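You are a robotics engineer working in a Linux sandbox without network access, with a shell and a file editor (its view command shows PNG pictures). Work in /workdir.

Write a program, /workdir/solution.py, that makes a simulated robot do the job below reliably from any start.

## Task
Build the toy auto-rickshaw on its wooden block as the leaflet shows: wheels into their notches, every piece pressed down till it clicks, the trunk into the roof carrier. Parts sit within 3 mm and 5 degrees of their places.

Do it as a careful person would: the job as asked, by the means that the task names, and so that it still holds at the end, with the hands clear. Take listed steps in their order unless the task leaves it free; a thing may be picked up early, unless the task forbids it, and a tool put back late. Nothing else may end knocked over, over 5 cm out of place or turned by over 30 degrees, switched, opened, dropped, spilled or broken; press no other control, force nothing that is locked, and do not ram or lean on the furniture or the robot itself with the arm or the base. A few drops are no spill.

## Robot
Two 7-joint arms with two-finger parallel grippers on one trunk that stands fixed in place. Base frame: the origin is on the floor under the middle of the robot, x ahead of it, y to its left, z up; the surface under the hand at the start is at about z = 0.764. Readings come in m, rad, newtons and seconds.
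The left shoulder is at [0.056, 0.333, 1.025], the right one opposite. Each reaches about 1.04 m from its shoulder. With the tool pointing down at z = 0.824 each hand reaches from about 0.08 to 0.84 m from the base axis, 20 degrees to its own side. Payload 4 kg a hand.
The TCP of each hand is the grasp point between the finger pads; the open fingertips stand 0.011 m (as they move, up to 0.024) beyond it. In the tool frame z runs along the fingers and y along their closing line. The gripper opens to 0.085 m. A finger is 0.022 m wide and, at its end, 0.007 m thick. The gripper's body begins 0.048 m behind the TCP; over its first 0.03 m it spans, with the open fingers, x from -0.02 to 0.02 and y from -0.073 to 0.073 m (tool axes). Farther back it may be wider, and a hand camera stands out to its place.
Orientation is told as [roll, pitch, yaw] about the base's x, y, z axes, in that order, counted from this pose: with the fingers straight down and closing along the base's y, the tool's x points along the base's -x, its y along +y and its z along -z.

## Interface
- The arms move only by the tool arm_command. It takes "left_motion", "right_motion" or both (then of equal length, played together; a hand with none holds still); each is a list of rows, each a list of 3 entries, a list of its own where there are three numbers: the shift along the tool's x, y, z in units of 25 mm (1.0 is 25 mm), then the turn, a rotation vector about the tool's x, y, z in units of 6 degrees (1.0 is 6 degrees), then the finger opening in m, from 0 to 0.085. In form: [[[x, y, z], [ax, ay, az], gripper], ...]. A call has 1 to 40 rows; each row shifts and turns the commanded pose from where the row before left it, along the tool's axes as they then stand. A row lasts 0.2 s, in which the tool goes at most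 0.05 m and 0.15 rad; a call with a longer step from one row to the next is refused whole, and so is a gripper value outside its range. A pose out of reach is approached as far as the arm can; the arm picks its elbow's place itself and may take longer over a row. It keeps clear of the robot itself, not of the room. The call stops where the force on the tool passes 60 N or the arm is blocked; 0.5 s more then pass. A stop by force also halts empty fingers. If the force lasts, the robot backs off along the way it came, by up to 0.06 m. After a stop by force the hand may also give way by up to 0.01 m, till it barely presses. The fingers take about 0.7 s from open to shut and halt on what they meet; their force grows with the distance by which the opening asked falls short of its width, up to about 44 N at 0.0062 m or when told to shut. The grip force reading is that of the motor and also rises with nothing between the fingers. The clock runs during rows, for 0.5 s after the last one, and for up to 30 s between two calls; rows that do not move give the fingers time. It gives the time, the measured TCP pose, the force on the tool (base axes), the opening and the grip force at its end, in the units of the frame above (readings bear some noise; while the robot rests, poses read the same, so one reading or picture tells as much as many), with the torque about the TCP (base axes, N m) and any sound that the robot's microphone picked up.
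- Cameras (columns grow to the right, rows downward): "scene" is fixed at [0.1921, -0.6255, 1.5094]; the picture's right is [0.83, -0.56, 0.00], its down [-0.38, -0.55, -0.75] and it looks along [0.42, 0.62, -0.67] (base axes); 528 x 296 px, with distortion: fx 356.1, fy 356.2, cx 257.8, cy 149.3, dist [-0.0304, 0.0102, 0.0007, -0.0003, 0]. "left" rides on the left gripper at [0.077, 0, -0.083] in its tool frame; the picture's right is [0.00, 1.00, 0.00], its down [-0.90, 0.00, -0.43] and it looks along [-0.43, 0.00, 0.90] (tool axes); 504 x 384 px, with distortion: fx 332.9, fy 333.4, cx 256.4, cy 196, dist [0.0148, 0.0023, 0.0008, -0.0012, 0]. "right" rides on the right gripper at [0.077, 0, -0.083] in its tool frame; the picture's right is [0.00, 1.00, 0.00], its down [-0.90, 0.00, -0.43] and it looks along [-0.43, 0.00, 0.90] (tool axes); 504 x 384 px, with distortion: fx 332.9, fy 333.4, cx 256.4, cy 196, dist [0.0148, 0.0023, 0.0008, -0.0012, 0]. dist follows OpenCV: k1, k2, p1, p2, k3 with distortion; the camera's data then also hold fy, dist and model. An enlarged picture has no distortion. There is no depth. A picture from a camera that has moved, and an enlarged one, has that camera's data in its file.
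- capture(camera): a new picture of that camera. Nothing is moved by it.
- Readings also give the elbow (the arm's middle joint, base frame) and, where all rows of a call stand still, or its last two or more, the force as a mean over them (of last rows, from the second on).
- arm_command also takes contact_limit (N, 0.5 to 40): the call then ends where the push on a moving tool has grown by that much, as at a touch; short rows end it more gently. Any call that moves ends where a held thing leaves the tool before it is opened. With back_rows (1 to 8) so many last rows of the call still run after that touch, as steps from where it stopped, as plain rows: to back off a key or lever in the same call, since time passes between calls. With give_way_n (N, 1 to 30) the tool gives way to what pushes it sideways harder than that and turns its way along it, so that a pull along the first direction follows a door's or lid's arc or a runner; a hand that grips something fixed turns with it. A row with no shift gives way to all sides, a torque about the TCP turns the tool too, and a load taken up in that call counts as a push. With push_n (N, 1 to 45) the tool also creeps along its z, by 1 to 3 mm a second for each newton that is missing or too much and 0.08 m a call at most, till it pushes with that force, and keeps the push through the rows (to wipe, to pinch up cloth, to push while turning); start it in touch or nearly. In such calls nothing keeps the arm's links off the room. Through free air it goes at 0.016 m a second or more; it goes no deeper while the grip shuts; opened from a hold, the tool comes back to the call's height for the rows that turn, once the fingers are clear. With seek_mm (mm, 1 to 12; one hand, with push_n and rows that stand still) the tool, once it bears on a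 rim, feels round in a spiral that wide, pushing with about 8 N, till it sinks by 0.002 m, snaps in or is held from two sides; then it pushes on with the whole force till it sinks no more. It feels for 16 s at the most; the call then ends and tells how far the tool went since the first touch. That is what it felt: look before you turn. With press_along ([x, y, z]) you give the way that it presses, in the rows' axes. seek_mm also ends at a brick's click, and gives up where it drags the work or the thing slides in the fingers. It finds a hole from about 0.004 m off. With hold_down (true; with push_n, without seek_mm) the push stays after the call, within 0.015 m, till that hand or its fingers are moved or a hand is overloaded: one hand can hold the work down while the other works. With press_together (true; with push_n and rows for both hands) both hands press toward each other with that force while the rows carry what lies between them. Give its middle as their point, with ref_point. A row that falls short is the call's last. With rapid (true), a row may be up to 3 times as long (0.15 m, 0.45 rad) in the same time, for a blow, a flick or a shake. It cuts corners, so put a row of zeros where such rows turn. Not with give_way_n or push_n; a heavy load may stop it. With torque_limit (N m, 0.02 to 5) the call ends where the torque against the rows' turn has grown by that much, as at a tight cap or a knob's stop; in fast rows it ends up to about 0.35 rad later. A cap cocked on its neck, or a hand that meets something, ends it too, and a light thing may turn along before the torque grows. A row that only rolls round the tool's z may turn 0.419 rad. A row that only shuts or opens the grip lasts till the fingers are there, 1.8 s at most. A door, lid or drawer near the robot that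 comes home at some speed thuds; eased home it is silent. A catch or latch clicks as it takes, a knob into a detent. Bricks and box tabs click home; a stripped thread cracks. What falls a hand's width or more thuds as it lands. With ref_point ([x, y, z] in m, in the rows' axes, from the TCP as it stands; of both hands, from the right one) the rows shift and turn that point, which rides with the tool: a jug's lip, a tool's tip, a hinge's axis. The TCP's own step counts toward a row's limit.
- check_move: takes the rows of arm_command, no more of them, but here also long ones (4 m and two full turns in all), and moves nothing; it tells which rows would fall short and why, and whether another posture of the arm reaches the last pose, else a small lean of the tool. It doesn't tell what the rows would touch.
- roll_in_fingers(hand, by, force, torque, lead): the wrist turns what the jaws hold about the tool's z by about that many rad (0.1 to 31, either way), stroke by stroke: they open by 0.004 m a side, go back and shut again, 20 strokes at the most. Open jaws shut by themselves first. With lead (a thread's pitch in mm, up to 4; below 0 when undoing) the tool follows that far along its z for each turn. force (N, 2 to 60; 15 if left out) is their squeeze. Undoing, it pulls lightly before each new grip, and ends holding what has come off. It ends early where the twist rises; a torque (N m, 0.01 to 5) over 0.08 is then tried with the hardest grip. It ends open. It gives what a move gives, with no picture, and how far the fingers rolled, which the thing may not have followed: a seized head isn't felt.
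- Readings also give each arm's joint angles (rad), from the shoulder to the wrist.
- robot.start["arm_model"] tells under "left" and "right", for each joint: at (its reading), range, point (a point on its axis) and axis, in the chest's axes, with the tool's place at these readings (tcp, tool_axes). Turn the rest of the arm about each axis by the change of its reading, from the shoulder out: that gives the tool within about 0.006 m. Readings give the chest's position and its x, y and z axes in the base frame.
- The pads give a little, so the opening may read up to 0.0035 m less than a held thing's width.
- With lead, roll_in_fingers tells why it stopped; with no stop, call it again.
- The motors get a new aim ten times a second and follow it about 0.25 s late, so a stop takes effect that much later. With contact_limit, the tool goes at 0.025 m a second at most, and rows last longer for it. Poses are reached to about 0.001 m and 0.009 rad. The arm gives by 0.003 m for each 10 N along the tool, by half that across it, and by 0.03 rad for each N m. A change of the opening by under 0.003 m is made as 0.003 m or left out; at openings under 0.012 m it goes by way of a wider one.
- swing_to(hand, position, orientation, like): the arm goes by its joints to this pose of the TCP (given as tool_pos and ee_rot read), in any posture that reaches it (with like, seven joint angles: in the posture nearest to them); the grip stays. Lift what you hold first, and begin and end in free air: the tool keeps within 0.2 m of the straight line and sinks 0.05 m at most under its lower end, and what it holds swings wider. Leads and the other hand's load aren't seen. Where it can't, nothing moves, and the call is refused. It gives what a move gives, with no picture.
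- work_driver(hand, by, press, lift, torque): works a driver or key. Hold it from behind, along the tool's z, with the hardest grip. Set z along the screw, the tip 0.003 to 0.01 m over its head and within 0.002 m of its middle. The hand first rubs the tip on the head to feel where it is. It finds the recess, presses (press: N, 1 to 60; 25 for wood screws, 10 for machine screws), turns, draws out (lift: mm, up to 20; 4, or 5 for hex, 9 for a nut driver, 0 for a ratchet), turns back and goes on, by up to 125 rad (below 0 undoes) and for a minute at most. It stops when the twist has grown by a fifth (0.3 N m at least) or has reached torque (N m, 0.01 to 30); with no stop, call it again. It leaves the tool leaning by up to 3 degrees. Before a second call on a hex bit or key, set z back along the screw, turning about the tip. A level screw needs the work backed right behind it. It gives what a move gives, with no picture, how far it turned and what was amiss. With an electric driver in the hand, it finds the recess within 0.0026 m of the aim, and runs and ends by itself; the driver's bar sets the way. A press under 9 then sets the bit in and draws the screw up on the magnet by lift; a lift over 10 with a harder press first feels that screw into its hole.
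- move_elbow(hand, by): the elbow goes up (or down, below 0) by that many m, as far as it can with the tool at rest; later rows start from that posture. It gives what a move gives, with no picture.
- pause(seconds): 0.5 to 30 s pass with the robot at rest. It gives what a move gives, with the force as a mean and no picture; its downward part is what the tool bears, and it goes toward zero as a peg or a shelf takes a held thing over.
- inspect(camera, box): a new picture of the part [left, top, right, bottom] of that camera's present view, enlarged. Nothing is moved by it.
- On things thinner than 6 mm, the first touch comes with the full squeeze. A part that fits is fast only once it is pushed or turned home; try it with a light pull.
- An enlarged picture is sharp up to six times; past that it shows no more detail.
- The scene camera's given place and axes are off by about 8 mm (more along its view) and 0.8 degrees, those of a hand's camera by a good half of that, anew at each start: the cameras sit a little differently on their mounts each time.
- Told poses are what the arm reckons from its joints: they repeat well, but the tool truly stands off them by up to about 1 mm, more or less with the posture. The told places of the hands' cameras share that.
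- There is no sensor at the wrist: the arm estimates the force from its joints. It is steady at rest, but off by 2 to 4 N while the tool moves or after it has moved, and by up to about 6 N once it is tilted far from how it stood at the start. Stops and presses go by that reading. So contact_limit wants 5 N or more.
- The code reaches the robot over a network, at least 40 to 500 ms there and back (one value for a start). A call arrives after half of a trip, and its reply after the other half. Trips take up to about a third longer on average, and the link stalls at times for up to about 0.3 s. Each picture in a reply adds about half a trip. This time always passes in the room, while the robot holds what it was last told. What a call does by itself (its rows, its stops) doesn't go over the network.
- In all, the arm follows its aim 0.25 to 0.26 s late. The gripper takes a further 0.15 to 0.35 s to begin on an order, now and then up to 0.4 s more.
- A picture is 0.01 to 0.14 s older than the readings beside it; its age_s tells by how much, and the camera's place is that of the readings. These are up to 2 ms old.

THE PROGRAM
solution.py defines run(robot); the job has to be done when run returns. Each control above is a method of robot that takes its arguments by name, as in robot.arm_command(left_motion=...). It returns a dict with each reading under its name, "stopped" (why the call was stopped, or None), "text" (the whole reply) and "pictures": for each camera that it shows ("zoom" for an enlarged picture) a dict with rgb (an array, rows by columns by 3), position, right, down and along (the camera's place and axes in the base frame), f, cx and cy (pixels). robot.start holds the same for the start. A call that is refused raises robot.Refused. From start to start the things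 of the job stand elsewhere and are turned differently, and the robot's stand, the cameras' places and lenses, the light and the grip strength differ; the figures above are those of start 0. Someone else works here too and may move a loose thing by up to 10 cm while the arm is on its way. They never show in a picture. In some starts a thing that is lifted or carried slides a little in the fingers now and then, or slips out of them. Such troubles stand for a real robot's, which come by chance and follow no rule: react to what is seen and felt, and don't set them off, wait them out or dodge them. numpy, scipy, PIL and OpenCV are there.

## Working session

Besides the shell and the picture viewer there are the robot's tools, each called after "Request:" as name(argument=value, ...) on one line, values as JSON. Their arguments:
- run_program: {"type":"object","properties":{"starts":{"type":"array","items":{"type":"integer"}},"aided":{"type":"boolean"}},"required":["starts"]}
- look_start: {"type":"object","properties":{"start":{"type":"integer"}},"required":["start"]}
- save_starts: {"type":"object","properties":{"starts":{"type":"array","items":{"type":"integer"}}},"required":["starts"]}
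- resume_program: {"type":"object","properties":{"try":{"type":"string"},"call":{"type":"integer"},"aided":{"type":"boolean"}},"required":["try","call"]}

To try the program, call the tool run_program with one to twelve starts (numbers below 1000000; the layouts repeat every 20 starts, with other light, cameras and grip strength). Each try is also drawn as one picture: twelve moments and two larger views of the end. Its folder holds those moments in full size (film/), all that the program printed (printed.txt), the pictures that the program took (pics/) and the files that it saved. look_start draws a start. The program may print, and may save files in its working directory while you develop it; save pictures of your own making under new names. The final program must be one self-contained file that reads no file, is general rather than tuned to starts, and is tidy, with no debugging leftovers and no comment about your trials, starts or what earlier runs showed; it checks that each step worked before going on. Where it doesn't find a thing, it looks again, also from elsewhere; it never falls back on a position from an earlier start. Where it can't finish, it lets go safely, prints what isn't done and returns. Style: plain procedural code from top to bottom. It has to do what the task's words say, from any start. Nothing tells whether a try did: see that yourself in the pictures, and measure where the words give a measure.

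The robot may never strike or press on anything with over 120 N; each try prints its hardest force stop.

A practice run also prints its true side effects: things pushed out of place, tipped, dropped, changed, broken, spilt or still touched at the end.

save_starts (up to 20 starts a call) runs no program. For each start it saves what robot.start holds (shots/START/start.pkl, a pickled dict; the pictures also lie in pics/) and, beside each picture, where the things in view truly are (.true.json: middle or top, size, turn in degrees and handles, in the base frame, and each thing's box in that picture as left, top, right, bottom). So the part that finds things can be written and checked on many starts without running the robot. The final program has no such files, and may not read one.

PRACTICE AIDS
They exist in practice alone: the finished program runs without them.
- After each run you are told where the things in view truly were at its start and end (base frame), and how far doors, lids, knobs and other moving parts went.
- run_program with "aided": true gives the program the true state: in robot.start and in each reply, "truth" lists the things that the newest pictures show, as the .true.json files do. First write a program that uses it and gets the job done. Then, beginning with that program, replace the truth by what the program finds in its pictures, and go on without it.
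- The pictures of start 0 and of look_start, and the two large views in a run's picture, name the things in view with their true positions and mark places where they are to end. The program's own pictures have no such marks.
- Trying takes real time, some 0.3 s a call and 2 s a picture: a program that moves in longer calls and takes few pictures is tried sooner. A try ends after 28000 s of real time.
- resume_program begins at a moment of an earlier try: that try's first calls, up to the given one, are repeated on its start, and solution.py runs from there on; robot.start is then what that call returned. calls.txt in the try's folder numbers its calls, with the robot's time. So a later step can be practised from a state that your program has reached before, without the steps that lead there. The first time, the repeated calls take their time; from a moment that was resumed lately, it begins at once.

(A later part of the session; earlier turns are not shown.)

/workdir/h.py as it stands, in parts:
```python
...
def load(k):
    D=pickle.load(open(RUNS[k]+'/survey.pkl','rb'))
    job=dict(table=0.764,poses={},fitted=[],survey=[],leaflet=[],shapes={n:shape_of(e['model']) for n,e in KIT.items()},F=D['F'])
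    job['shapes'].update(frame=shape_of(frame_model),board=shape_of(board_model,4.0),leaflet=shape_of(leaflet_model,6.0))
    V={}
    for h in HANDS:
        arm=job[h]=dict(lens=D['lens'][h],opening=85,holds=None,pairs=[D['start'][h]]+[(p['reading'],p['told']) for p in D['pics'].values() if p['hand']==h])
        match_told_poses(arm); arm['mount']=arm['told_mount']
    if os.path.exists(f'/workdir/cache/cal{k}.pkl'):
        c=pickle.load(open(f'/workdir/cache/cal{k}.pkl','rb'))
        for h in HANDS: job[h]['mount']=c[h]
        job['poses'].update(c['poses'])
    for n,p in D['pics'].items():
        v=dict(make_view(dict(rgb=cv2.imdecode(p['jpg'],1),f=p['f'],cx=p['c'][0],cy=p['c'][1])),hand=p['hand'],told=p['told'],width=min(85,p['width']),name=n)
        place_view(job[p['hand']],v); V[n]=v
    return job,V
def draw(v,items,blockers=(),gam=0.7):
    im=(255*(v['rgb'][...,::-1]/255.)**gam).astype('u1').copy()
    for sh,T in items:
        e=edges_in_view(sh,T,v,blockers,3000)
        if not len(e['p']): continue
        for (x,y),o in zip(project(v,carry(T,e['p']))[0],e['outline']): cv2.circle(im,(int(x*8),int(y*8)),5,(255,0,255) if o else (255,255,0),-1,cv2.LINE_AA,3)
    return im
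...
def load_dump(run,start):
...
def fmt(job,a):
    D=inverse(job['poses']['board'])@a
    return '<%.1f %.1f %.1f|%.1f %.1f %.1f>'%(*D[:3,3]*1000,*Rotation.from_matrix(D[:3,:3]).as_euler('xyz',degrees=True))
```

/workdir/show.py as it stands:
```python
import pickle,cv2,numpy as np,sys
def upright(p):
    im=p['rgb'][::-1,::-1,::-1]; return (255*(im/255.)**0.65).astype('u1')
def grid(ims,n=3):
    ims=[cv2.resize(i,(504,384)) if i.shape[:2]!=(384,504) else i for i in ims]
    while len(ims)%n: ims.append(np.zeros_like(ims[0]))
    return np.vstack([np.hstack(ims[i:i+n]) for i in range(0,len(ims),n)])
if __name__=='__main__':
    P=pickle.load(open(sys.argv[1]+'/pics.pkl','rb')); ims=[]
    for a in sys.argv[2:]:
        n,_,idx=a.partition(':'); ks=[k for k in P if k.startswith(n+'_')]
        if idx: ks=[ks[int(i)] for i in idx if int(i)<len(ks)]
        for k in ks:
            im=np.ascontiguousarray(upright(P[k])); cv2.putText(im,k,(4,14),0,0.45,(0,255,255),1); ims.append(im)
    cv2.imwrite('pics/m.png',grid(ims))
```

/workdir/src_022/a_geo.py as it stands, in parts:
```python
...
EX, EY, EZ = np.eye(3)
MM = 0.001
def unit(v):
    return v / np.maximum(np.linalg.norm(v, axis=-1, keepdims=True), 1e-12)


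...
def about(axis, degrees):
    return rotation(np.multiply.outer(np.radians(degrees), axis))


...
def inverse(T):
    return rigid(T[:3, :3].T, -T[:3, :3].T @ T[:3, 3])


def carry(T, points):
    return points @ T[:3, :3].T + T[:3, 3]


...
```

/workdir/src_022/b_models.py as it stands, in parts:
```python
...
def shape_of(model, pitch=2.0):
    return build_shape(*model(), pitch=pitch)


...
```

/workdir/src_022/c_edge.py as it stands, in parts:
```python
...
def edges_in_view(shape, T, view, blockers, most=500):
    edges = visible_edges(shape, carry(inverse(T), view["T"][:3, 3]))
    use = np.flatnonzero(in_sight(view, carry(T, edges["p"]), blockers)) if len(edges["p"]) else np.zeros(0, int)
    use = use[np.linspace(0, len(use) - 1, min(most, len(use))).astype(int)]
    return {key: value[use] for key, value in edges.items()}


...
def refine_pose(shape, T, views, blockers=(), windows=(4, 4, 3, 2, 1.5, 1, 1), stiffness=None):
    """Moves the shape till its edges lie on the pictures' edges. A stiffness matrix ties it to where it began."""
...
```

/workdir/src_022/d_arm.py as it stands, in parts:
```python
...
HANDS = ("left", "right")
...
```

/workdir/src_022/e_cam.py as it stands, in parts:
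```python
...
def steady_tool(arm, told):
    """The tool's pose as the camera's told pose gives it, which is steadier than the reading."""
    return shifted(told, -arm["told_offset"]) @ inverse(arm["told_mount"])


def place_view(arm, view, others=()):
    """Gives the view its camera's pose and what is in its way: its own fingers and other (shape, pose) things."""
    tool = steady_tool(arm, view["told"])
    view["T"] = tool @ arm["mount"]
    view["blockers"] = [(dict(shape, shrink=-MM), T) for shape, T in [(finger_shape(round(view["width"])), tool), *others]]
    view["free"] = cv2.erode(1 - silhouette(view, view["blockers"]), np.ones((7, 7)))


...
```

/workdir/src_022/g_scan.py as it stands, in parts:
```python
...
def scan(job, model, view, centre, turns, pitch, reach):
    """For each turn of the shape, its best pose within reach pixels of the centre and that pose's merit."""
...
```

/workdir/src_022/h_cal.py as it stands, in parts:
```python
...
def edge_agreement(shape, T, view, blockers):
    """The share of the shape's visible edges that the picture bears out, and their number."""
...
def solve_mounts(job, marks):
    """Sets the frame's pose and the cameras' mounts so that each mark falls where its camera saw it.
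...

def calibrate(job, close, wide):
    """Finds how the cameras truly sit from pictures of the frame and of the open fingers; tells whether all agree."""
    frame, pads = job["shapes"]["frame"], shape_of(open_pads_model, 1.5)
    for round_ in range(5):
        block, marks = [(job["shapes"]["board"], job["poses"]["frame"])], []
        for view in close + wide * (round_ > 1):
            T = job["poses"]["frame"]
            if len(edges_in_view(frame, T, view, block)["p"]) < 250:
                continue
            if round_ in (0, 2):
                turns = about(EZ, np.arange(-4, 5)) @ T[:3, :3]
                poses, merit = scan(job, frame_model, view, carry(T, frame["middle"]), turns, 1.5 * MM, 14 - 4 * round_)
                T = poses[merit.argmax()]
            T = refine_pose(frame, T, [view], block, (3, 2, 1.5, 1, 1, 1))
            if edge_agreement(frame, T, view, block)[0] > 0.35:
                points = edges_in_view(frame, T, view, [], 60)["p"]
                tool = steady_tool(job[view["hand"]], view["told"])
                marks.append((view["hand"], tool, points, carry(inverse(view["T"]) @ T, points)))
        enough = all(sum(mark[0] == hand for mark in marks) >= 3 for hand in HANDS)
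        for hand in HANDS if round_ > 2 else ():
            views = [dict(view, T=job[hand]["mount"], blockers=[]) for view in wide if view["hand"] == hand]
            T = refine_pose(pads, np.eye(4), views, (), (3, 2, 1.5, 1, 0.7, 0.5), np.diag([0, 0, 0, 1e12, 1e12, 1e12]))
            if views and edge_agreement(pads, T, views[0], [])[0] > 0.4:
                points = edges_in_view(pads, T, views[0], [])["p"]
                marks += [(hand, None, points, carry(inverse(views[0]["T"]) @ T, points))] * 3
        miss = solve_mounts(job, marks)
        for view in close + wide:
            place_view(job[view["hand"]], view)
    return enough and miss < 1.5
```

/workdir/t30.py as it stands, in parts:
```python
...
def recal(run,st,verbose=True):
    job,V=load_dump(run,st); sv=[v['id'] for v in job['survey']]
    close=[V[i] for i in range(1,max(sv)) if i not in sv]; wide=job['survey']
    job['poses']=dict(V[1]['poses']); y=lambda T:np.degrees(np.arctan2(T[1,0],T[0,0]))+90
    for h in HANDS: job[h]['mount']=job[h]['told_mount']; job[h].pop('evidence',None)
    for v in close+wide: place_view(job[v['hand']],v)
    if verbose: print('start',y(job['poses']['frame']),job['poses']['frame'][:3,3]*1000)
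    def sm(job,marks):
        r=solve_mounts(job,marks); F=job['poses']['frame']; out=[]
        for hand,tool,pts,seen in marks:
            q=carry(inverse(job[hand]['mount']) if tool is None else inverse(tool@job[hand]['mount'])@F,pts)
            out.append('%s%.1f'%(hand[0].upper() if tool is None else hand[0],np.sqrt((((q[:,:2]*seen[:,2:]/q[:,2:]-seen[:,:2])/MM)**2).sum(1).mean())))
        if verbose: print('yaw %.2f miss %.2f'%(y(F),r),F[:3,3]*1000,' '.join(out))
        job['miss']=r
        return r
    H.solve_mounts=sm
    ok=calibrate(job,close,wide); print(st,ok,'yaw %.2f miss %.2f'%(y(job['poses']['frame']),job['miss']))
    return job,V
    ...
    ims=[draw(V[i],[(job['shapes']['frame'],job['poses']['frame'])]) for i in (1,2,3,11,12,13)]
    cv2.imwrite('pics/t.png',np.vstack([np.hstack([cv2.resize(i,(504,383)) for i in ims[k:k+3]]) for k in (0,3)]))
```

```bash
cd /workdir && export OMP_NUM_THREADS=1 && cat > t31.py <<'E'
from h import *
import warnings; warnings.filterwarnings('ignore')
run,st=sys.argv[1],int(sys.argv[2])
job,V=load_dump(run,st); sv=[v['id'] for v in job['survey']]
close=[V[i] for i in range(1,max(sv)) if i not in sv]; wide=job['survey']
job['poses']=dict(V[1]['poses'])
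for h in HANDS: job[h]['mount']=job[h]['told_mount']; job[h].pop('evidence',None)
for v in close+wide: place_view(job[v['hand']],v)
frame=job['shapes']['frame']; block=[(job["shapes"]["board"], job["poses"]["frame"])]
ims=[]
for view in close:
    T=job['poses']['frame']
    turns = about(EZ, np.arange(-4, 5)) @ T[:3, :3]
    poses, merit = scan(job, frame_model, view, carry(T, frame["middle"]), turns, 1.5 * MM, 14)
    T1 = poses[merit.argmax()]
    T2 = refine_pose(frame, T1, [view], block, (3, 2, 1.5, 1, 1, 1))
    print(view['id'],view['hand'],'%.2f'%merit.max(),fmt(job,T1),fmt(job,T2),'%.2f'%edge_agreement(frame, T2, view, block)[0])
    ims.append(cv2.resize(draw(view,[(frame,T2)]),(504,383)))
cv2.imwrite('pics/t.png',np.vstack([np.hstack(ims[k:k+3]) for k in (4,7)]))
E
python t31.py 022 145; python t31.py 022 139 | head -10;python t31.py 022 145 >/dev/null
```

```text
1 right 0.29 <4.5 1.5 0.0|0.0 0.0 0.0> <4.2 1.8 2.5|-0.0 1.2 -0.2> 0.73
2 right 0.35 <4.5 4.4 0.0|0.0 0.0 -1.0> <5.5 5.7 2.0|-0.1 0.1 -0.5> 0.76
3 right 0.28 <13.5 1.5 0.0|0.0 0.0 0.0> <11.4 2.3 -1.8|0.1 -0.6 -0.5> 0.83
4 right 0.36 <9.0 -1.5 0.0|0.0 0.0 0.0> <8.9 -1.0 -1.3|-0.0 -0.2 -0.5> 0.84
5 right 0.31 <3.0 1.5 0.0|0.0 0.0 0.0> <3.5 3.1 1.1|-1.4 0.9 -0.5> 0.73
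11 left 0.32 <4.5 10.4 0.0|0.0 0.0 -1.0> <5.8 9.8 -2.3|0.2 2.4 -0.8> 0.56
12 left 0.21 <18.0 5.9 0.0|0.0 0.0 -1.0> <16.4 7.5 -2.6|-1.9 0.3 -0.6> 0.57
13 left 0.21 <9.0 -7.6 0.0|0.0 0.0 -2.0> <9.4 -7.8 0.1|0.5 -0.1 -1.3> 0.40
14 left 0.40 <16.5 -0.1 0.0|0.0 0.0 -1.0> <18.1 -0.3 -2.6|-1.4 -0.7 -0.7> 0.79
15 left 0.23 <12.0 2.9 0.0|0.0 0.0 -1.0> <12.8 2.4 -3.4|1.9 3.2 -1.5> 0.57
1 right 0.28 <-0.0 3.1 0.0|0.0 0.0 1.0> <-0.6 2.3 2.6|-0.2 -0.3 0.7> 0.82
2 right 0.35 <-3.0 3.1 0.0|0.0 0.0 1.0> <-0.2 4.4 3.3|-0.0 0.2 0.8> 0.81
3 right 0.33 <4.5 6.1 0.0|0.0 0.0 1.0> <4.1 5.1 1.0|0.9 -0.3 0.3> 0.88
4 right 0.32 <3.0 4.6 0.0|0.0 0.0 1.0> <2.5 2.4 1.9|0.4 -0.7 0.4> 0.89
5 right 0.30 <-1.5 3.1 0.0|0.0 0.0 1.0> <-2.0 3.3 2.3|-1.0 -0.1 0.6> 0.88
11 left 0.29 <6.0 12.0 0.0|0.0 0.0 0.0> <6.4 10.8 5.6|0.5 -0.1 -0.2> 0.77
12 left 0.30 <10.5 3.0 0.0|0.0 0.0 0.0> <10.5 1.9 0.9|1.2 -0.2 -0.4> 0.73
13 left 0.36 <-6.0 -1.5 0.0|0.0 0.0 0.0> <-5.6 -1.4 -0.5|0.5 -0.1 -0.4> 0.81
14 left 0.32 <-7.5 9.0 0.0|0.0 0.0 0.0> <-8.0 8.9 0.9|-0.5 0.0 -0.4> 0.81
15 left 0.34 <6.0 12.0 0.0|0.0 0.0 0.0> <6.2 12.8 3.2|-0.7 -0.2 -0.2> 0.70
```

View /workdir/pics/t.png

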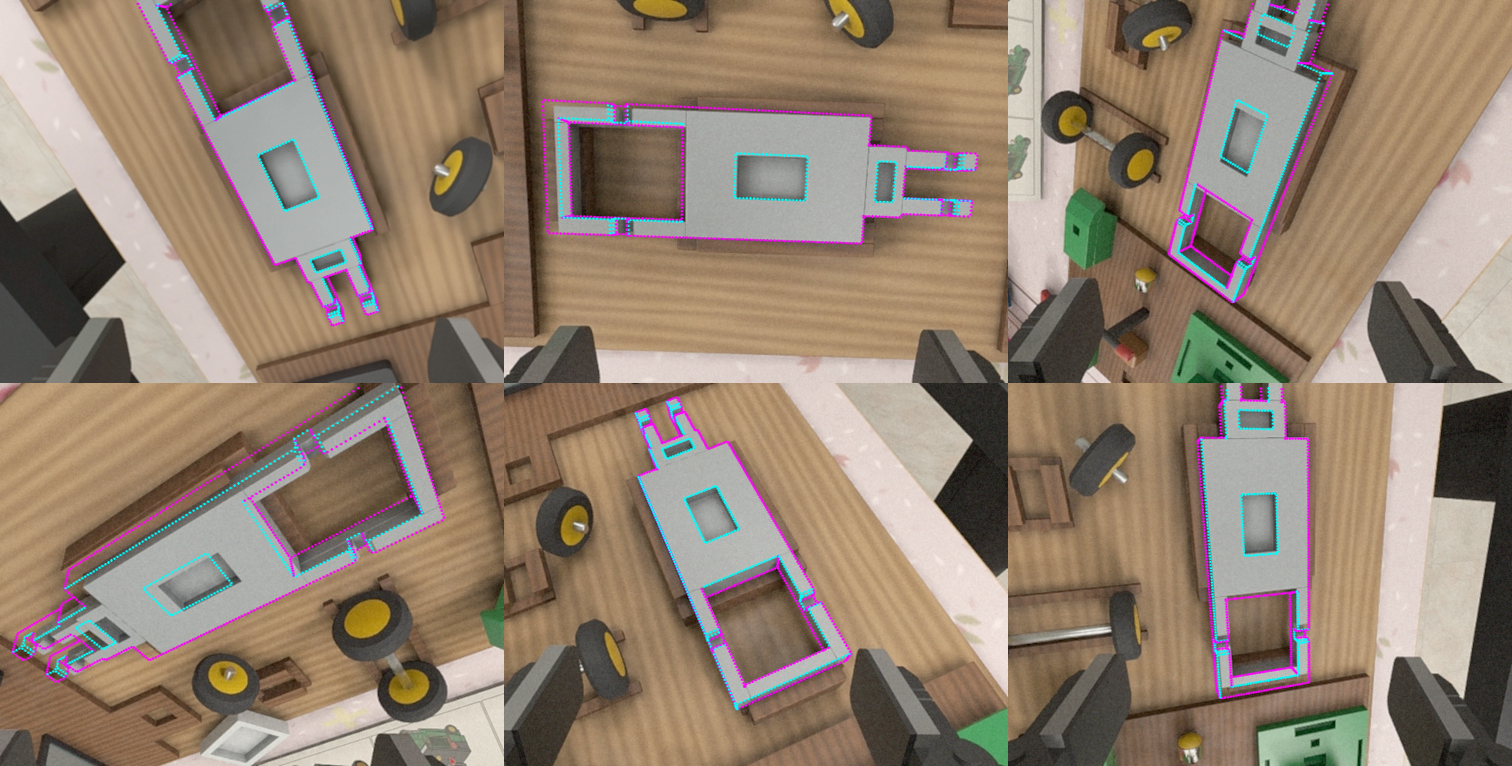

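```bash
cd /workdir && export OMP_NUM_THREADS=1 && python - <<'E'
import re
s=open('src/h_cal.py').read()
old=s[s.index("def calibrate("):]
new='''def frame_in_view(job, view, slack):
    """How well and at which pose the view shows the frame, which may seem off by the slack (mm) in any direction."""
    frame, T = job["shapes"]["frame"], job["poses"]["frame"]
    block, middle = [(job["shapes"]["board"], T)], carry(T, frame["middle"])
    sight, turns = unit(middle - view["T"][:3, 3]), about(EZ, np.arange(-4, 5)) @ T[:3, :3]
    fits = []
    for depth in np.arange(-slack, slack + 1, 6):
        poses, merit = scan(job, frame_model, view, middle + sight * depth * MM, turns, 1.5 * MM, slack) if slack else ([T], [1])
        found = refine_pose(frame, poses[np.argmax(merit)], [view], block, (3, 2, 1.5, 1, 1, 1))
        fits.append((edge_agreement(frame, found, view, block)[0], found))
    return max(fits, key=score_of)


def calibrate(job, close, wide):
    """Finds how the cameras truly sit from pictures of the frame and of the open fingers; tells whether all agree."""
    frame, pads = job["shapes"]["frame"], shape_of(open_pads_model, 1.5)
    for round_, slack in enumerate((18, 6, 6, 0, 0)):
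        block, marks = [(job["shapes"]["board"], job["poses"]["frame"])], []
        for view in close + wide * (round_ > 1):
            if len(edges_in_view(frame, job["poses"]["frame"], view, block)["p"]) < 250:
                continue
            score, T = frame_in_view(job, view, slack)
            if score > 0.45:
                points = edges_in_view(frame, T, view, [], 60)["p"]
                tool = steady_tool(job[view["hand"]], view["told"])
                marks.append((view["hand"], tool, points, carry(inverse(view["T"]) @ T, points)))
        enough = all(sum(mark[0] == hand for mark in marks) >= 3 for hand in HANDS)
        for hand in HANDS if round_ > 2 else ():
            views = [dict(view, T=job[hand]["mount"], blockers=[]) for view in wide if view["hand"] == hand]
            T = refine_pose(pads, np.eye(4), views, (), (3, 2, 1.5, 1, 0.7, 0.5), np.diag([0, 0, 0, 1e12, 1e12, 1e12]))
            if views and edge_agreement(pads, T, views[0], [])[0] > 0.4:
                points = edges_in_view(pads, T, views[0], [])["p"]
                marks += [(hand, None, points, carry(inverse(views[0]["T"]) @ T, points))] * 3
        if not marks:
            return False
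        miss = solve_mounts(job, marks)
        for view in close + wide:
            place_view(job[view["hand"]], view)
    return enough and miss < 0.8
'''
open('src/h_cal.py','w').write(s.replace(old,new))
E
cat > t32.py <<'E'
from t30 import *
import glob
_fv=H.frame_in_view; sc=[]
def fv(job,view,slack):
    r=_fv(job,view,slack); sc.append((slack,r[0])); return r
H.frame_in_view=fv
for d in sorted(glob.glob('runs/02[02]_start*')+glob.glob('runs/019_start*'))[int(sys.argv[1])::2]:
    sc.clear(); t=time.time()
    job,V=recal(d[5:8],int(d.split('start')[1]),False)
    print('   %.0fs'%(time.time()-t),' '.join('%.0f'%(100*s) for k,s in sc if k==18),'|',' '.join('%.0f'%(100*s) for k,s in sc[-16:]),[np.round((inverse(job[h]['told_mount'])@job[h]['mount'])[:3,3]*1000,1).tolist() for h in HANDS],job['poses']['frame'][:3,3]*1000,flush=True)
E
(python t32.py 0 > o0.txt 2>&1 &  python t32.py 1 > o1.txt 2>&1; wait); cat o0.txt o1.txt
```

```text
107 True yaw 0.03 miss 0.35
   20s 75 81 80 83 82 83 84 83 82 77 | 83 83 86 82 83 88 88 82 77 63 78 84 83 77 64 84 [[-0.7, -2.1, 7.2], [3.5, -3.4, 1.8]] [539.86 -45.08 804.73]
113 True yaw -0.02 miss 0.33
   17s 78 78 87 89 83 85 87 90 87 82 | 73 86 88 83 84 86 90 87 85 64 78 70 80 84 65 82 [[2.3, -1.1, -1.0], [-2.7, -2.8, -6.6]] [589.84  54.45 804.84]
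120 True yaw -0.07 miss 0.70
   18s 75 76 85 87 80 84 87 84 79 79 | 76 74 85 87 79 84 86 88 82 80 65 76 79 85 60 78 [[-1.4, 0.7, -1.3], [-3.0, 2.6, -6.4]] [539.22   3.65 806.61]
122 True yaw 0.01 miss 0.38
   16s 71 64 79 79 73 81 83 82 84 79 | 71 66 81 79 70 81 82 87 84 79 64 66 78 79 63 79 [[2.8, -4.3, 10.6], [0.1, 2.0, 3.5]] [590.83  54.86 805.44]
124 True yaw 0.01 miss 0.27
   17s 84 86 84 85 87 85 85 85 85 | 85 84 84 89 89 88 85 87 89 85 78 83 84 87 81 85 [[1.2, -6.8, 1.2], [-4.0, -0.4, -0.2]] [ 540.38 -145.16  804.79]
126 True yaw 0.06 miss 0.34
   19s 73 76 81 84 77 82 80 88 87 76 | 72 76 82 84 77 82 84 89 83 76 66 73 81 85 74 82 [[-3.5, 1.9, 8.4], [1.6, 0.5, -3.8]] [539.84 -94.31 805.12]
130 True yaw 0.08 miss 0.43
   18s 78 82 86 88 83 76 73 79 77 71 | 78 82 85 87 79 76 76 82 81 68 69 82 76 75 74 80 [[1.2, -1.4, -0.2], [0.3, 3.4, 1.7]] [540.71 -94.12 804.6 ]
132 True yaw -0.05 miss 0.33
   20s 77 82 84 87 78 75 75 83 75 71 | 75 79 84 86 73 75 78 83 79 75 63 77 72 74 63 75 [[1.6, -0.8, 0.0], [-2.8, -4.9, -8.8]] [489.96   4.65 804.7 ]
136 True yaw 0.01 miss 0.41
   17s 71 74 72 79 74 81 85 86 86 | 71 76 78 80 72 82 84 84 83 65 67 60 82 75 68 83 [[-3.6, -0.1, -5.0], [-4.8, -0.5, 2.1]] [ 590.27 -144.57  804.76]
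138 True yaw -0.00 miss 0.35
   20s 72 67 79 78 71 80 85 86 83 83 | 66 78 80 65 79 84 86 85 83 56 70 71 79 79 57 81 [[-5.0, 1.5, -11.4], [-6.3, -3.1, -5.2]] [539.8   55.01 805.03]
145 True yaw -0.07 miss 0.30
   17s 73 76 83 84 73 80 81 84 79 76 | 73 77 82 84 70 79 81 83 82 77 62 79 76 83 81 73 [[1.7, 5.2, -8.0], [0.8, -0.5, 0.8]] [489.64  54.64 804.99]
109 True yaw 0.02 miss 0.45
   20s 79 82 80 88 85 83 79 83 87 78 | 79 81 85 87 78 83 84 86 86 77 71 77 80 78 76 84 [[0.5, 2.2, 3.6], [1.2, -0.8, 1.1]] [540.21 -95.   804.38]
114 True yaw 0.01 miss 0.33
   17s 82 82 90 90 86 83 87 88 84 82 | 83 89 90 84 82 86 89 85 81 73 81 78 82 80 73 81 [[0.5, 2.2, -3.2], [1.7, 2.5, -2.4]] [589.5    4.79 804.97]
121 True yaw -0.10 miss 0.33
   18s 74 79 76 85 81 85 89 92 88 | 80 74 79 82 85 81 86 91 91 89 69 72 84 85 70 79 [[-4.2, -4.9, -1.1], [-5.5, 2.5, 3.8]] [589.39 -95.56 803.99]
123 True yaw -0.07 miss 0.25
   19s 76 78 79 86 74 85 84 87 86 82 | 76 79 84 87 78 83 82 88 83 76 63 79 82 85 61 84 [[-4.1, -0.0, -11.7], [0.3, 0.2, 10.0]] [490.17 -95.33 805.13]
125 True yaw -0.03 miss 0.24
   18s 83 85 86 88 83 80 81 83 82 82 | 83 85 90 91 82 80 83 88 82 81 67 87 77 79 91 77 [[0.9, -2.4, 3.8], [3.3, -0.0, 4.4]] [489.89  55.21 804.92]
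128 True yaw -0.04 miss 0.36
   19s 78 81 89 89 82 68 75 77 76 68 | 78 81 88 88 78 67 75 77 76 67 68 81 69 69 75 72 [[0.8, -2.6, 5.1], [2.7, 3.9, -1.7]] [540.24  55.13 805.16]
131 True yaw -0.02 miss 0.34
   17s 81 83 91 89 84 72 78 78 79 70 | 81 90 89 79 69 78 80 78 70 74 82 74 69 71 73 75 [[4.5, -1.9, -9.4], [-4.8, -1.6, -3.0]] [539.9  -44.29 804.94]
135 True yaw 0.05 miss 0.31
   17s 73 77 85 84 78 85 87 90 89 77 | 72 75 82 84 77 85 86 91 86 77 65 75 86 89 72 83 [[-2.8, -0.8, 2.6], [-3.0, -0.4, -3.3]] [539.82 -95.23 804.75]
137 True yaw 0.01 miss 0.41
   17s 83 84 91 91 86 87 91 91 88 | 83 83 90 92 83 87 91 91 88 71 84 83 88 88 78 83 [[4.0, -3.9, 2.5], [1.1, 2.9, -3.4]] [589.76 -95.17 804.74]
139 True yaw -0.01 miss 0.29
   19s 83 81 88 89 88 77 73 81 81 70 | 82 79 92 92 83 76 75 82 80 70 69 86 74 72 93 79 [[-5.7, 3.5, 6.4], [1.2, 1.6, 2.5]] [540.05  55.45 805.22]
146 True yaw 0.02 miss 0.35
   18s 71 76 76 84 77 85 88 86 87 82 | 71 76 80 83 77 85 89 91 85 79 62 72 85 89 72 85 [[-4.1, -2.3, -0.2], [3.9, 0.9, 3.7]] [539.93 -95.55 804.11]
```

```bash
cd /workdir && cat src/l_work.py src/m_run.py src/l_sight.py
```

```text
# ---------------------------------------------------------------- handling a piece

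STAND_OFF, LOW_HOVER, OVERHANG = 45, 0.012, 0.075
HOPS = [*np.zeros((2, 3)), *about(EZ, [0, 180, 60, 240, 120, 300]) @ EX * 0.0017, *about(EZ, np.arange(30, 360, 60)) @ EX * 0.003]


def lower(job, hand, depth, force, stride=1.5 * MM):
    """Lowers the tool slowly by the depth or till it meets the force."""
    move(job, hand, [shifted(job[hand]["tool"], -EZ * depth)], stride, rest=2, contact_limit=force)


def ease_off(job, hand, free):
    """Raises the tool till it bears about as little as it did in free air."""
    for _ in range(5):
        push = job[hand]["force"][2] - free
        if push > 5:
            move(job, hand, [shifted(job[hand]["tool"], EZ * (push - 2) / 2.2 * MM)], 4 * MM, rest=2)


def push_down(job, hand, free, force, lowest):
    """Pushes down step by step till a click is heard, the tool bears the force or it has sunk to the lowest height."""
    arm = job[hand]
    for _ in range(12):
        missing = force - (arm["force"][2] - free)
        if job["clicked"] or missing < 3 or arm["tool"][2, 3] < lowest:
            break
        move(job, hand, [shifted(arm["tool"], -EZ * min(4, missing / 2) * MM)], 1.5 * MM, rest=2)
    ease_off(job, hand, free)


def let_go(job, hand, opening):
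    arm = job[hand]
    set_opening(job, hand, opening)
    arm["holds"], arm["stays"] = None, False
    move(job, hand, [arm["tool"] @ offset(0, 0, -STAND_OFF)], 0.012, rest=2)


def pick_up(job, name, plan):
    """Takes the piece, from where it lies or from the other hand, and lifts it; tells whether the hand holds it."""
    hand, arm, planned, giver = plan["hand"], job[plan["hand"]], job["poses"][name], giver_of(job)
    set_opening(job, hand, plan["come"])
    if not travel(job, hand, planned @ plan["lean"] @ plan["grasp"] @ offset(0, 0, -STAND_OFF), rest=2):
        return False
    if not track(job, hand, name):
        return False
    T = job["poses"][name]
    goal = T @ plan["lean"] @ plan["grasp"]
    if distance_between(T, planned) > 0.012 or hand_clearance(goal, plan["come"], obstacles(job, [name]), MM) < 0.3 * MM:
        return False
    move(job, hand, [goal @ offset(0, 0, 10 - STAND_OFF), goal], 0.005, rest=2, contact_limit=10)
    arm["held_width"] = plan["width"]
    miss = inverse(arm["tool"]) @ goal
    if np.linalg.norm(miss[:3, 3]) < 0.003:
        set_opening(job, hand, 0)
    forget(job, name, T)
    if arm["opening"] or not still_held(arm):
        let_go(job, hand, plan["come"])
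        return False
    arm["holds"] = name
    arm["grip"] = rigid(rotation(rotation_vector(miss[:3, :3]) * EY), miss[:3, 3] * [1, 0, 1]) @ inverse(plan["grasp"])
    if giver:
        let_go(job, giver, min(WIDEST, job[giver]["width"] + 10))
    else:
        move(job, hand, [shifted(arm["tool"], EZ * 0.018)], 0.005, rest=1)
    return True


def shove(job, name):
    """Pushes a piece that no hand can take a little way with shut fingers; it then has to be looked at anew."""
    if plan := plan_shove(job, name):
        hand, first, last = plan
        set_opening(job, hand, 0)
        if travel(job, hand, shifted(first, EZ * 0.04), rest=2):
            if come_down(job, hand, first, 0):
                move(job, hand, [last], 0.004, rest=2, contact_limit=8)
            tool = shifted(job[hand]["tool"], 0.15 * (first - last)[:3, 3])
            move(job, hand, [tool, shifted(tool, EZ * 0.04)], 0.01, rest=1)
    forget(job, name, job["poses"][name])


def bring_over(job, hand, end):
    """Carries the held piece to a height over its end pose where it is clear of everything."""
    arm, things = job[hand], obstacles(job)
    load = job["shapes"][arm["holds"]], arm["grip"]
    tools = [shifted(end @ inverse(arm["grip"]), EZ * height) for height in np.arange(0.025, 0.13, 0.01)]
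    tools = [tool for tool, strain in zip(tools, postures(hand, tools)[1]) if strain < np.inf]
    if not tools:
        return False
    goal = max(tools, key=lambda tool: hand_clearance(tool, arm["width"], things, 0.012, load))
    return travel(job, hand, goal, rest=2)


def come_down(job, hand, goal, height):
    """Lines the tool up over the goal, then lowers it to the height over it; tells whether the way was free."""
    level = rigid(goal[:3, :3], np.r_[goal[:2, 3], max(job[hand]["tool"][2, 3], goal[2, 3] + height)])
    move(job, hand, [level, shifted(goal, EZ * height)], 0.005, rest=2, contact_limit=8)
    return job[hand]["tool"][2, 3] < goal[2, 3] + height + 0.004


def hold_out(job, name, plan):
    """Holds the piece where the other hand can take it; tells whether it got there."""
    arm = job[plan["hand"]]
    arm["stays"] = travel(job, plan["hand"], plan["end"] @ inverse(arm["grip"]), rest=2)
    return arm["stays"]


def set_down(job, name, plan):
    """Stands the held piece on the board; tells whether it got there."""
    hand, arm = plan["hand"], job[plan["hand"]]
    if not bring_over(job, hand, plan["end"]):
        return False
    check_grip(job, hand)
    goal, free = plan["end"] @ inverse(arm["grip"]), arm["force"][2]
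    come_down(job, hand, goal, 0.005)
    lower(job, hand, arm["tool"][2, 3] - goal[2, 3] + 0.002, 5, 0.7 * MM)
    ease_off(job, hand, free)
    job["poses"][name] = shifted(plan["end"], (arm["tool"][:3, 3] - goal[:3, 3]) * [1, 1, 0])
    let_go(job, hand, plan["go"])
    return True


def nearly_home(job, name, T):
    """Whether the piece at this pose is in its notch or tray, or has its peg in the socket."""
    home = job["poses"]["frame"] @ KIT[name]["place"]
    x, y, z = T[:3, 3] - home[:3, 3]
    if KIT[name]["clicks"]:
        return np.hypot(x, y) < 0.003 and z < 0.0052 and alike(name, T, home) < 9
    return np.linalg.norm([x, y, z]) < 0.0024 and alike(name, T, home) < (9 if KIT[name]["twins"] is ROLLING else 4)


def line_up(job, hand, home, hop):
    """Brings the held piece just over its place, as the cameras now show both; gives the tool's pose there or None."""
    arm = job[hand]
    if not still_held(arm) or not check_grip(job, hand):
        return None
    goal = shifted(job["poses"]["frame"] @ home @ inverse(arm["grip"]), hop)
    roomy = hand_clearance(goal, arm["width"], obstacles(job), MM) > -2 * MM - np.linalg.norm(hop)
    return goal if roomy and come_down(job, hand, goal, LOW_HOVER) else None


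def feel_down(job, hand, name, goal):
    """Lowers the held piece and, where its peg gets past the rim, pushes as hard as the grip allows; tells whether it sank in."""
    arm, entry = job[hand], KIT[name]
    free, lever = arm["force"][2], np.linalg.norm((goal @ arm["grip"] - goal)[:2, 3])
    lower(job, hand, arm["tool"][2, 3] - goal[2, 3] + 0.002, 10 if entry["clicks"] else 5)
    firm = entry["clicks"] and entry["place"][0, 3] < OVERHANG and arm["tool"][2, 3] < goal[2, 3] + 0.0068
    push_down(job, hand, free, min(38, 0.6 / lever) if firm else 0, goal[2, 3] - 0.002)
    return arm["tool"][2, 3] < goal[2, 3] + (0.0052 if entry["clicks"] else 0.003)


def insert(job, name, plan):
    """Puts the held piece into its place and lets go; tells whether it went in.

    Where it lands on the rim, it is lifted, looked at again and tried a little to the sides."""
    hand, arm = plan["hand"], job[plan["hand"]]
    home = inverse(job["poses"]["frame"]) @ plan["end"]
    for k, hop in enumerate(HOPS):
        if k % 3 == 0 and (not bring_over(job, hand, job["poses"]["frame"] @ home) or line_up(job, hand, home, hop) is None):
            return False
        goal = line_up(job, hand, home, hop)
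        if goal is None:
            return False
        sunk = feel_down(job, hand, name, goal)
        if job["clicked"] or (sunk and check_grip(job, hand) and nearly_home(job, name, arm["tool"] @ arm["grip"])):
            job["poses"][name] = job["poses"]["frame"] @ home
            let_go(job, hand, plan["go"])
            return True
        move(job, hand, [shifted(arm["tool"], EZ * max(0.005, goal[2, 3] + LOW_HOVER - arm["tool"][2, 3]))], 0.005, rest=2)
    return False


def press_poses(job, name, hands, room):
    """The hand and the tool pose that put shut fingertips on the piece's top, as near over its peg as there is room."""
    shape, T = job["shapes"][name], job["poses"][name]
    top = shape["skin"]["p"][shape["skin"]["n"][:, 2] > 0.95]
    top = top[~hidden(shape, EZ * 2.0, top)]
    top = top[np.argsort(np.linalg.norm(top[:, :2], axis=1))[:400:4]]
    turns = about(EZ, np.arange(0, 360, 30)) @ levelled(T)[:3, :3] @ POINTING_DOWN
    tools = np.array([rigid(R, point + EZ * fingertip(0) * MM) for point in carry(T, top) for R in turns])
    lever = np.repeat(np.linalg.norm(top[:, :2], axis=1), len(turns))
    bounds = np.ravel([lever / 0.004 + reach_cost(job, hand, tools, 0 * lever) + room(tools) for hand in hands])
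    others = obstacles(job, [name])

    def tightness(k):
        tool = tools[k % len(tools)]
        gap = min(hand_clearance(shifted(tool, EZ * up), 0, others, 4 * MM) for up in (-0.003, 0.01))
        return 3 * MM / gap if gap > MM and hand_clearance(shifted(tool, EZ * 3 * MM), 0, [(shape, T)], 3 * MM) > 2 * MM else np.inf

    k, _ = cheapest(bounds, tightness)
    return (None, None) if k is None else (hands[k // len(tools)], tools[k % len(tools)])


def touch_top(job, name, hands=HANDS, room=lambda tools: 0):
    """Brings shut fingertips down on the piece; gives the hand and the force that it bore in free air."""
    hand, goal = press_poses(job, name, hands, room)
    if hand is None:
        return None, 0
    set_opening(job, hand, 0)
    if not travel(job, hand, shifted(goal, EZ * 0.03), rest=2):
        return None, 0
    come_down(job, hand, goal, 0.006)
    free = job[hand]["force"][2]
    lower(job, hand, 0.011, 8)
    return hand, free


def press_home(job, name):
    """Presses the piece, whose peg is in its socket, down with shut fingers; gives the hand that did.

    Where the piece lies beyond the block, the other hand holds the vehicle's rear down meanwhile."""
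    forward, holder, hands, room = job["poses"]["frame"][:3, 0], None, HANDS, lambda tools: 0
    if KIT[name]["place"][0, 3] > OVERHANG:
        rear = "left" if forward[1] < 0 else "right"
        holder, _ = touch_top(job, "passenger seat", [rear], lambda tools: 3 + 3 * tools[:, :3, 0] @ forward)
    if holder:
        move(job, holder, [], rest=3, push_n=12, hold_down=True)
        job[holder]["stays"] = True
        hands, room = [OTHER[holder]], lambda tools: 3 - 3 * tools[:, :3, 0] @ forward
    hand, free = touch_top(job, name, hands, room)
    if hand:
        push_down(job, hand, free, 50, job[hand]["tool"][2, 3] - 0.006)
    for used in filter(None, (hand, holder)):
        move(job, used, [shifted(job[used]["tool"], EZ * 0.045)], 0.01, rest=2)
        job[used]["stays"] = False
    if hand and holder:
        park(job, holder)
    return hand


def put_aside(job, hand):
    """Frees the hand: a piece that it still holds is lowered onto a free part of the board."""
    arm, name = job[hand], job[hand]["holds"]
    shape, T = job["shapes"][name], arm["tool"] @ arm["grip"]
    job["poses"].pop(name, None)
    if arm["width"] > 0.8:
        bottom = carry(T, shape["hull"])[:, 2].min()
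        base = np.r_[carry(T, shape["middle"])[:2], bottom]
        for spot in free_spots(job, name, min(shape["reach"], 0.04)):
            if bring_over(job, hand, shifted(T, spot - base)):
                lower(job, hand, 0.13, 6, 3 * MM)
                break
    forget(job, name, arm["tool"] @ arm["grip"])
    let_go(job, hand, min(WIDEST, max(arm["width"], arm["held_width"]) + 12))


def make_fast(job, hand, name):
    """Checks the piece that was let go at its place and presses it till it clicks; tells whether it is home."""
    home = inverse(job["poses"]["frame"]) @ job["poses"][name]
    for presses_left in (2, 1, 0):
        if job["clicked"]:
            return True
        if hand is None or not inspect_piece(job, hand, name) or not nearly_home(job, name, job["poses"][name]):
            return False
        if not KIT[name]["clicks"]:
            return True
        if presses_left:
            hand = press_home(job, name)
    return distance_between(job["poses"][name], job["poses"]["frame"] @ home) < MM


def fit_piece(job, name):
    """Brings the piece to its place, finding it anew as often as it gets away; tells whether it sits there."""
    for _ in range(14):
        if giver := giver_of(job):
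            park(job, OTHER[giver])
            job["poses"].pop(name, None)
            if not still_held(job[giver]) or not check_grip(job, giver):
                put_aside(job, giver)
                continue
            job["poses"][name] = job[giver]["tool"] @ job[giver]["grip"]
        elif name not in job["poses"] and not search(job, name):
            return False
        plan, job["clicked"] = plan_move(job, name), False
        if plan is None:
            put_aside(job, giver) if giver else shove(job, name)
        elif not pick_up(job, name, plan):
            continue
        elif not dict(place=insert, stop=set_down, handover=hold_out)[plan["kind"]](job, name, plan):
            put_aside(job, plan["hand"])
        elif plan["kind"] == "place":
            home = inverse(job["poses"]["frame"]) @ job["poses"][name]
            if make_fast(job, plan["hand"], name):
                if KIT[name]["clicks"]:
                    job["poses"][name] = job["poses"]["frame"] @ home
                job["fitted"].append(name)
                job["shapes"]["vehicle"] = vehicle_shape(fast_pieces(job))
                return True
            forget(job, name, job["poses"][name])
    return False
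# ---------------------------------------------------------------- the job

STEPS = [("rear axle", "front wheel"), ("floor", "mudguard"), ("driver seat", "passenger seat", "headlamp"), ("handlebar",),
         ("rear shell", "cowl"), ("windscreen",), ("right door", "left door"), ("canopy",), ("roof carrier", "trunk")]


def build(job):
    if not get_bearings(job):
        return
    for name in KIT:
        if name not in job["poses"]:
            locate(job, name, job["survey"])
    for name in itertools.chain(*STEPS):
        if not fit_piece(job, name):
            return


def run(robot):
    job = start_job(robot)
    build(job)
    if giver := giver_of(job):
        put_aside(job, giver)
    for hand in HANDS:
        park(job, hand)
    missing = [name for name in KIT if name not in job["fitted"]]
    print("Not fitted: " + ", ".join(missing) if missing else "The rickshaw is built.")
# ---------------------------------------------------------------- following the work by sight

def step_grid(first, second, axis, reach, pitch=1.2 * MM, count=10):
    """Small steps along two directions and about an axis, as rows of shift and turn."""
    k = np.array(list(itertools.product(range(-count, count + 1), repeat=3)))
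    return np.c_[k[:, :2] @ np.array([first, second]) * pitch, k[:, 2:] * axis * min(1.25 * pitch / reach, 35 * pitch)]


def likeliest_step(job, name, T, views, steps, pivot, pitch):
    """The pose, of those that the steps about the pivot lead to, whose edges and colours the views bear out best."""
    shape, blockers = job["shapes"][name], known_things(job, [name])
    turns = rotation(steps[:, 3:]).swapaxes(1, 2)
    merit = -0.002 * np.linalg.norm(steps * np.repeat([1, shape["reach"]], 3), axis=1) / pitch

    def pixels_of(view, points):
        return project(view, (carry(T, points) - pivot) @ turns + (pivot + steps[:, None, :3]))[0]

    for view in views:
        edges = edges_in_view(shape, T, view, blockers, 140)
        if len(edges["p"]) < 10:
            continue
        scale = min(1, project(view, pivot)[1] / view["f"] / (0.6 * pitch))
        image, valid = (cv2.resize(view[key], None, None, scale, scale, cv2.INTER_AREA) for key in ("image", "free"))
        maps = edge_maps(dict(image=image, valid=valid))
        pixels = pixels_of(view, edges["p"])
        dx, dy = (pixels_of(view, edges["p"] + edges["along"] * MM) - pixels).T
        x, y = np.clip(np.round((pixels + 0.5) * scale - 0.5), 0, np.array(maps.shape[:0:-1]) - 1).astype(int).T
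        layers = np.round(np.arctan2(dx, -dy) / np.pi * EDGE_BINS).astype(int) % EDGE_BINS
        merit += np.average(maps[layers, y, x], 0, np.where(edges["soft"], 0.15, 1.0))
        eye = carry(inverse(T), view["T"][:3, 3])
        probes, paints, signs = colour_probes(shape, eye, visible_edges(shape, eye), 50)
        seen = in_sight(view, carry(T, probes), blockers)
        if seen.any():
            pixels = pixels_of(view, probes[seen])
            merit += 0.5 * (colour_evidence(job, view, pixels, paints[seen]) * sample(view["free"], pixels)) @ signs[seen] / len(signs)
    return nudged(T, steps[merit.argmax()], pivot)


def follow(job, name, T, views, freedom, pivot, stiffness, pitch=1.2 * MM, count=10):
    """Fits a thing that may have slid along two directions and turned about an axis; gives the score and the pose.

    The farther it would have gone, the more clearly the pictures have to speak for that."""
    shape, blockers = job["shapes"][name], known_things(job, [name])
    leap = likeliest_step(job, name, T, views, step_grid(*freedom, shape["reach"], pitch, count), pivot, pitch)
    near, far = (refine_pose(shape, start, views, blockers, (2.5 * pitch / MM, 2, 1.5, 1, 1, 0.7), stiffness) for start in (T, leap))
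    stayed, went = ((judge(job, name, U, views), U) for U in (near, far))
    way = np.linalg.norm(carry(far, shape["hull"]) - carry(near, shape["hull"]), axis=1).mean()
    return went if score_of(went) > score_of(stayed) + min(0.14, 0.025 * way / MM) else stayed


def borne_out(score, expected, found):
    """Whether a fit is to be trusted; a lower score will do where the thing is found just where it was expected."""
    return score > (0.22 if distance_between(expected, found) < 0.0025 else 0.4)


def picture_of(job, hand, name, T):
    return take_picture(job, hand, carry(T, job["shapes"][name]["hull"]), 0.016)


def track(job, hand, name):
    """Corrects the pose of a resting piece by a picture from close by; tells whether the piece is still there."""
    T = job["poses"][name]
    score, found = follow(job, name, T, [picture_of(job, hand, name, T)], np.eye(3), carry(T, job["shapes"][name]["middle"]),
                          stiffness_of(3, 0.2, 1, 5))
    if borne_out(score, T, found):
        job["poses"][name] = found
    else:
        forget(job, name, T)
    return name in job["poses"]


def see_vehicle(job, hand, view, freedom, stiffness):
    """The vehicle's pose as the view shows it past the piece in the working hand, or None."""
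    T = job["poses"]["frame"]
    view = dict(view, blockers=view["blockers"] + [(dict(shape, shrink=-2 * MM), U) for shape, U in hand_things(job, hand)[2:]])
    view["free"] = cv2.erode(1 - silhouette(view, view["blockers"]), np.ones((5, 5)))
    score, found = follow(job, "vehicle", T, [view], freedom, T[:3, 3], stiffness, count=7)
    return found if borne_out(score, T, found) else None


def both_views(job, hand, name, T):
    """Pictures of a piece near the pose T from the working hand and from the other, which watches from its lookout.

    The vehicle is set to where the working hand's camera finds it, and the other camera is shifted to agree with that.
    So the small errors of both arms drop out."""
    frame = job["poses"]["frame"]
    own, other = (picture_of(job, camera, "vehicle", frame) for camera in (hand, OTHER[hand]))
    views = [picture_of(job, hand, name, T)]
    found = see_vehicle(job, hand, own, np.eye(3), stiffness_of(2, 0.02, 0.01, 0.3))
    if found is not None:
        shift_board(job, levelled(shifted(found, EZ * (frame[2, 3] - found[2, 3]))))
    found = see_vehicle(job, hand, other, other["T"][:3, :3].T * [[1], [1], [0]], stiffness_of(0.7, 0.7, 0.01, 0.02))
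    if found is not None:
        view = picture_of(job, OTHER[hand], name, T)
        views.append(dict(view, T=job["poses"]["frame"] @ inverse(found) @ view["T"]))
    return views


def check_grip(job, hand):
    """Sees how the piece sits in the fingers, where it may have slid and turned; tells whether it could be made out."""
    arm, name = job[hand], job[hand]["holds"]
    views = both_views(job, hand, name, arm["tool"] @ arm["grip"])
    T, R = arm["tool"] @ arm["grip"], np.kron(np.eye(2), arm["tool"][:3, :3])
    stiffness = R @ np.diag(8 / np.r_[np.full(3, MM), np.radians([0.7, 1.5, 0.7])] ** 2) @ R.T
    fits = []
    for pitch, count in ((1.2 * MM, 10), (3 * MM, 12)):
        if not fits or fits[0][0] < 0.4:
            fits.append(follow(job, name, T, views, arm["tool"][:3, [0, 2, 1]].T, arm["tool"][:3, 3], stiffness, pitch, count))
    score, found = max(fits, key=score_of)
    if borne_out(score, T, found):
        arm["grip"] = inverse(arm["tool"]) @ found
    return borne_out(score, T, found)


def inspect_piece(job, hand, name):
    """Corrects the pose of a piece that was let go in the vehicle; tells whether it could be made out there."""
    views = both_views(job, hand, name, job["poses"][name])
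    T = job["poses"][name]
    score, found = follow(job, name, T, views, T[:3, [0, 2, 1]].T, T[:3, 3], stiffness_of(2, 3, 3, 3), count=7)
    if score > 0.3:
        job["poses"][name] = found
    return score > 0.3
```

```bash
cd /workdir && export OMP_NUM_THREADS=1 && python - <<'E'
from t30 import *
job,V=recal('020',120)
D=pickle.load(open('runs/020_start120/ck_rear_axle.pkl','rb')); print(D['poses']['frame'][:3,3]*1000)
print([ (np.round(job[h]['told_offset']*1000,2)) for h in HANDS])
job,V=recal('020',121)
print([ (np.round(job[h]['told_offset']*1000,2)) for h in HANDS])
E
```

```text
start -1.4210854715202004e-14 [541.     5.45 805.  ]
yaw -0.03 miss 1.19 [539.08   3.6  807.07] r0.6 r0.4 r0.7 r1.0 r1.0 l0.7 l1.4 l0.5 l1.7 l0.6
yaw -0.07 miss 1.21 [539.05   3.59 807.1 ] r0.6 r0.4 r0.7 r1.1 r1.0 l0.7 l1.4 l0.6 l1.7 l0.5
yaw -0.07 miss 1.15 [539.18   3.6  806.92] r0.6 r0.5 r0.9 r1.2 r1.1 l1.1 l1.5 l0.7 l1.6 l0.3 r0.4 r0.9 l1.0 l0.4 r0.4 l0.5
yaw -0.08 miss 0.57 [539.16   3.64 807.04] r0.6 r0.4 r0.7 r1.1 r1.0 l1.1 l1.5 l0.8 l1.6 l0.3 r0.3 r0.8 l1.3 l0.3 r0.9 l0.4 L0.0 L0.0 L0.0 R0.0 R0.0 R0.0
yaw -0.07 miss 0.70 [539.22   3.65 806.61] r0.9 r0.8 r0.8 r1.3 r1.2 l1.0 l1.2 l1.0 l1.7 l0.4 r0.2 r0.7 l1.5 l0.3 r1.4 l0.4 L0.0 L0.0 L0.0 R0.1 R0.1 R0.1
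120 True yaw -0.07 miss 0.70
[539.21   3.65 806.62]
[array([ 0.51, -0.34, -0.19]), array([-1.31, -0.15,  0.44])]
start -1.4210854715202004e-14 [595.   -93.55 805.  ]
yaw -0.03 miss 0.40 [589.58 -95.51 803.51] r0.3 r0.4 r0.1 r0.3 r0.3 l0.3 l0.3 l0.7 l0.4
yaw -0.03 miss 0.39 [589.58 -95.52 803.49] r0.3 r0.4 r0.1 r0.3 r0.3 l0.3 l0.3 l0.7 l0.4
yaw -0.09 miss 0.51 [589.55 -95.59 803.64] r0.3 r0.4 r0.2 r0.4 r0.3 l0.2 l0.4 l0.8 l0.3 r0.6 r0.7 l0.2 l0.3 r0.6 l0.4
yaw -0.07 miss 0.34 [589.42 -95.56 803.95] r0.5 r0.5 r0.3 r0.4 r0.4 l0.2 l0.4 l1.1 l0.4 r0.6 r0.6 r0.6 l0.2 l0.3 r1.0 l0.5 L0.1 L0.1 L0.1 R0.1 R0.1 R0.1
yaw -0.10 miss 0.33 [589.39 -95.56 803.99] r0.5 r0.5 r0.3 r0.4 r0.4 l0.2 l0.5 l1.0 l0.4 r0.7 r0.7 l0.2 l0.3 r0.9 l0.5 L0.1 L0.1 L0.1 R0.1 R0.1 R0.1
121 True yaw -0.10 miss 0.33
[array([-0.31, -0.39, -0.11]), array([-0.2 ,  0.9 ,  0.29])]
```

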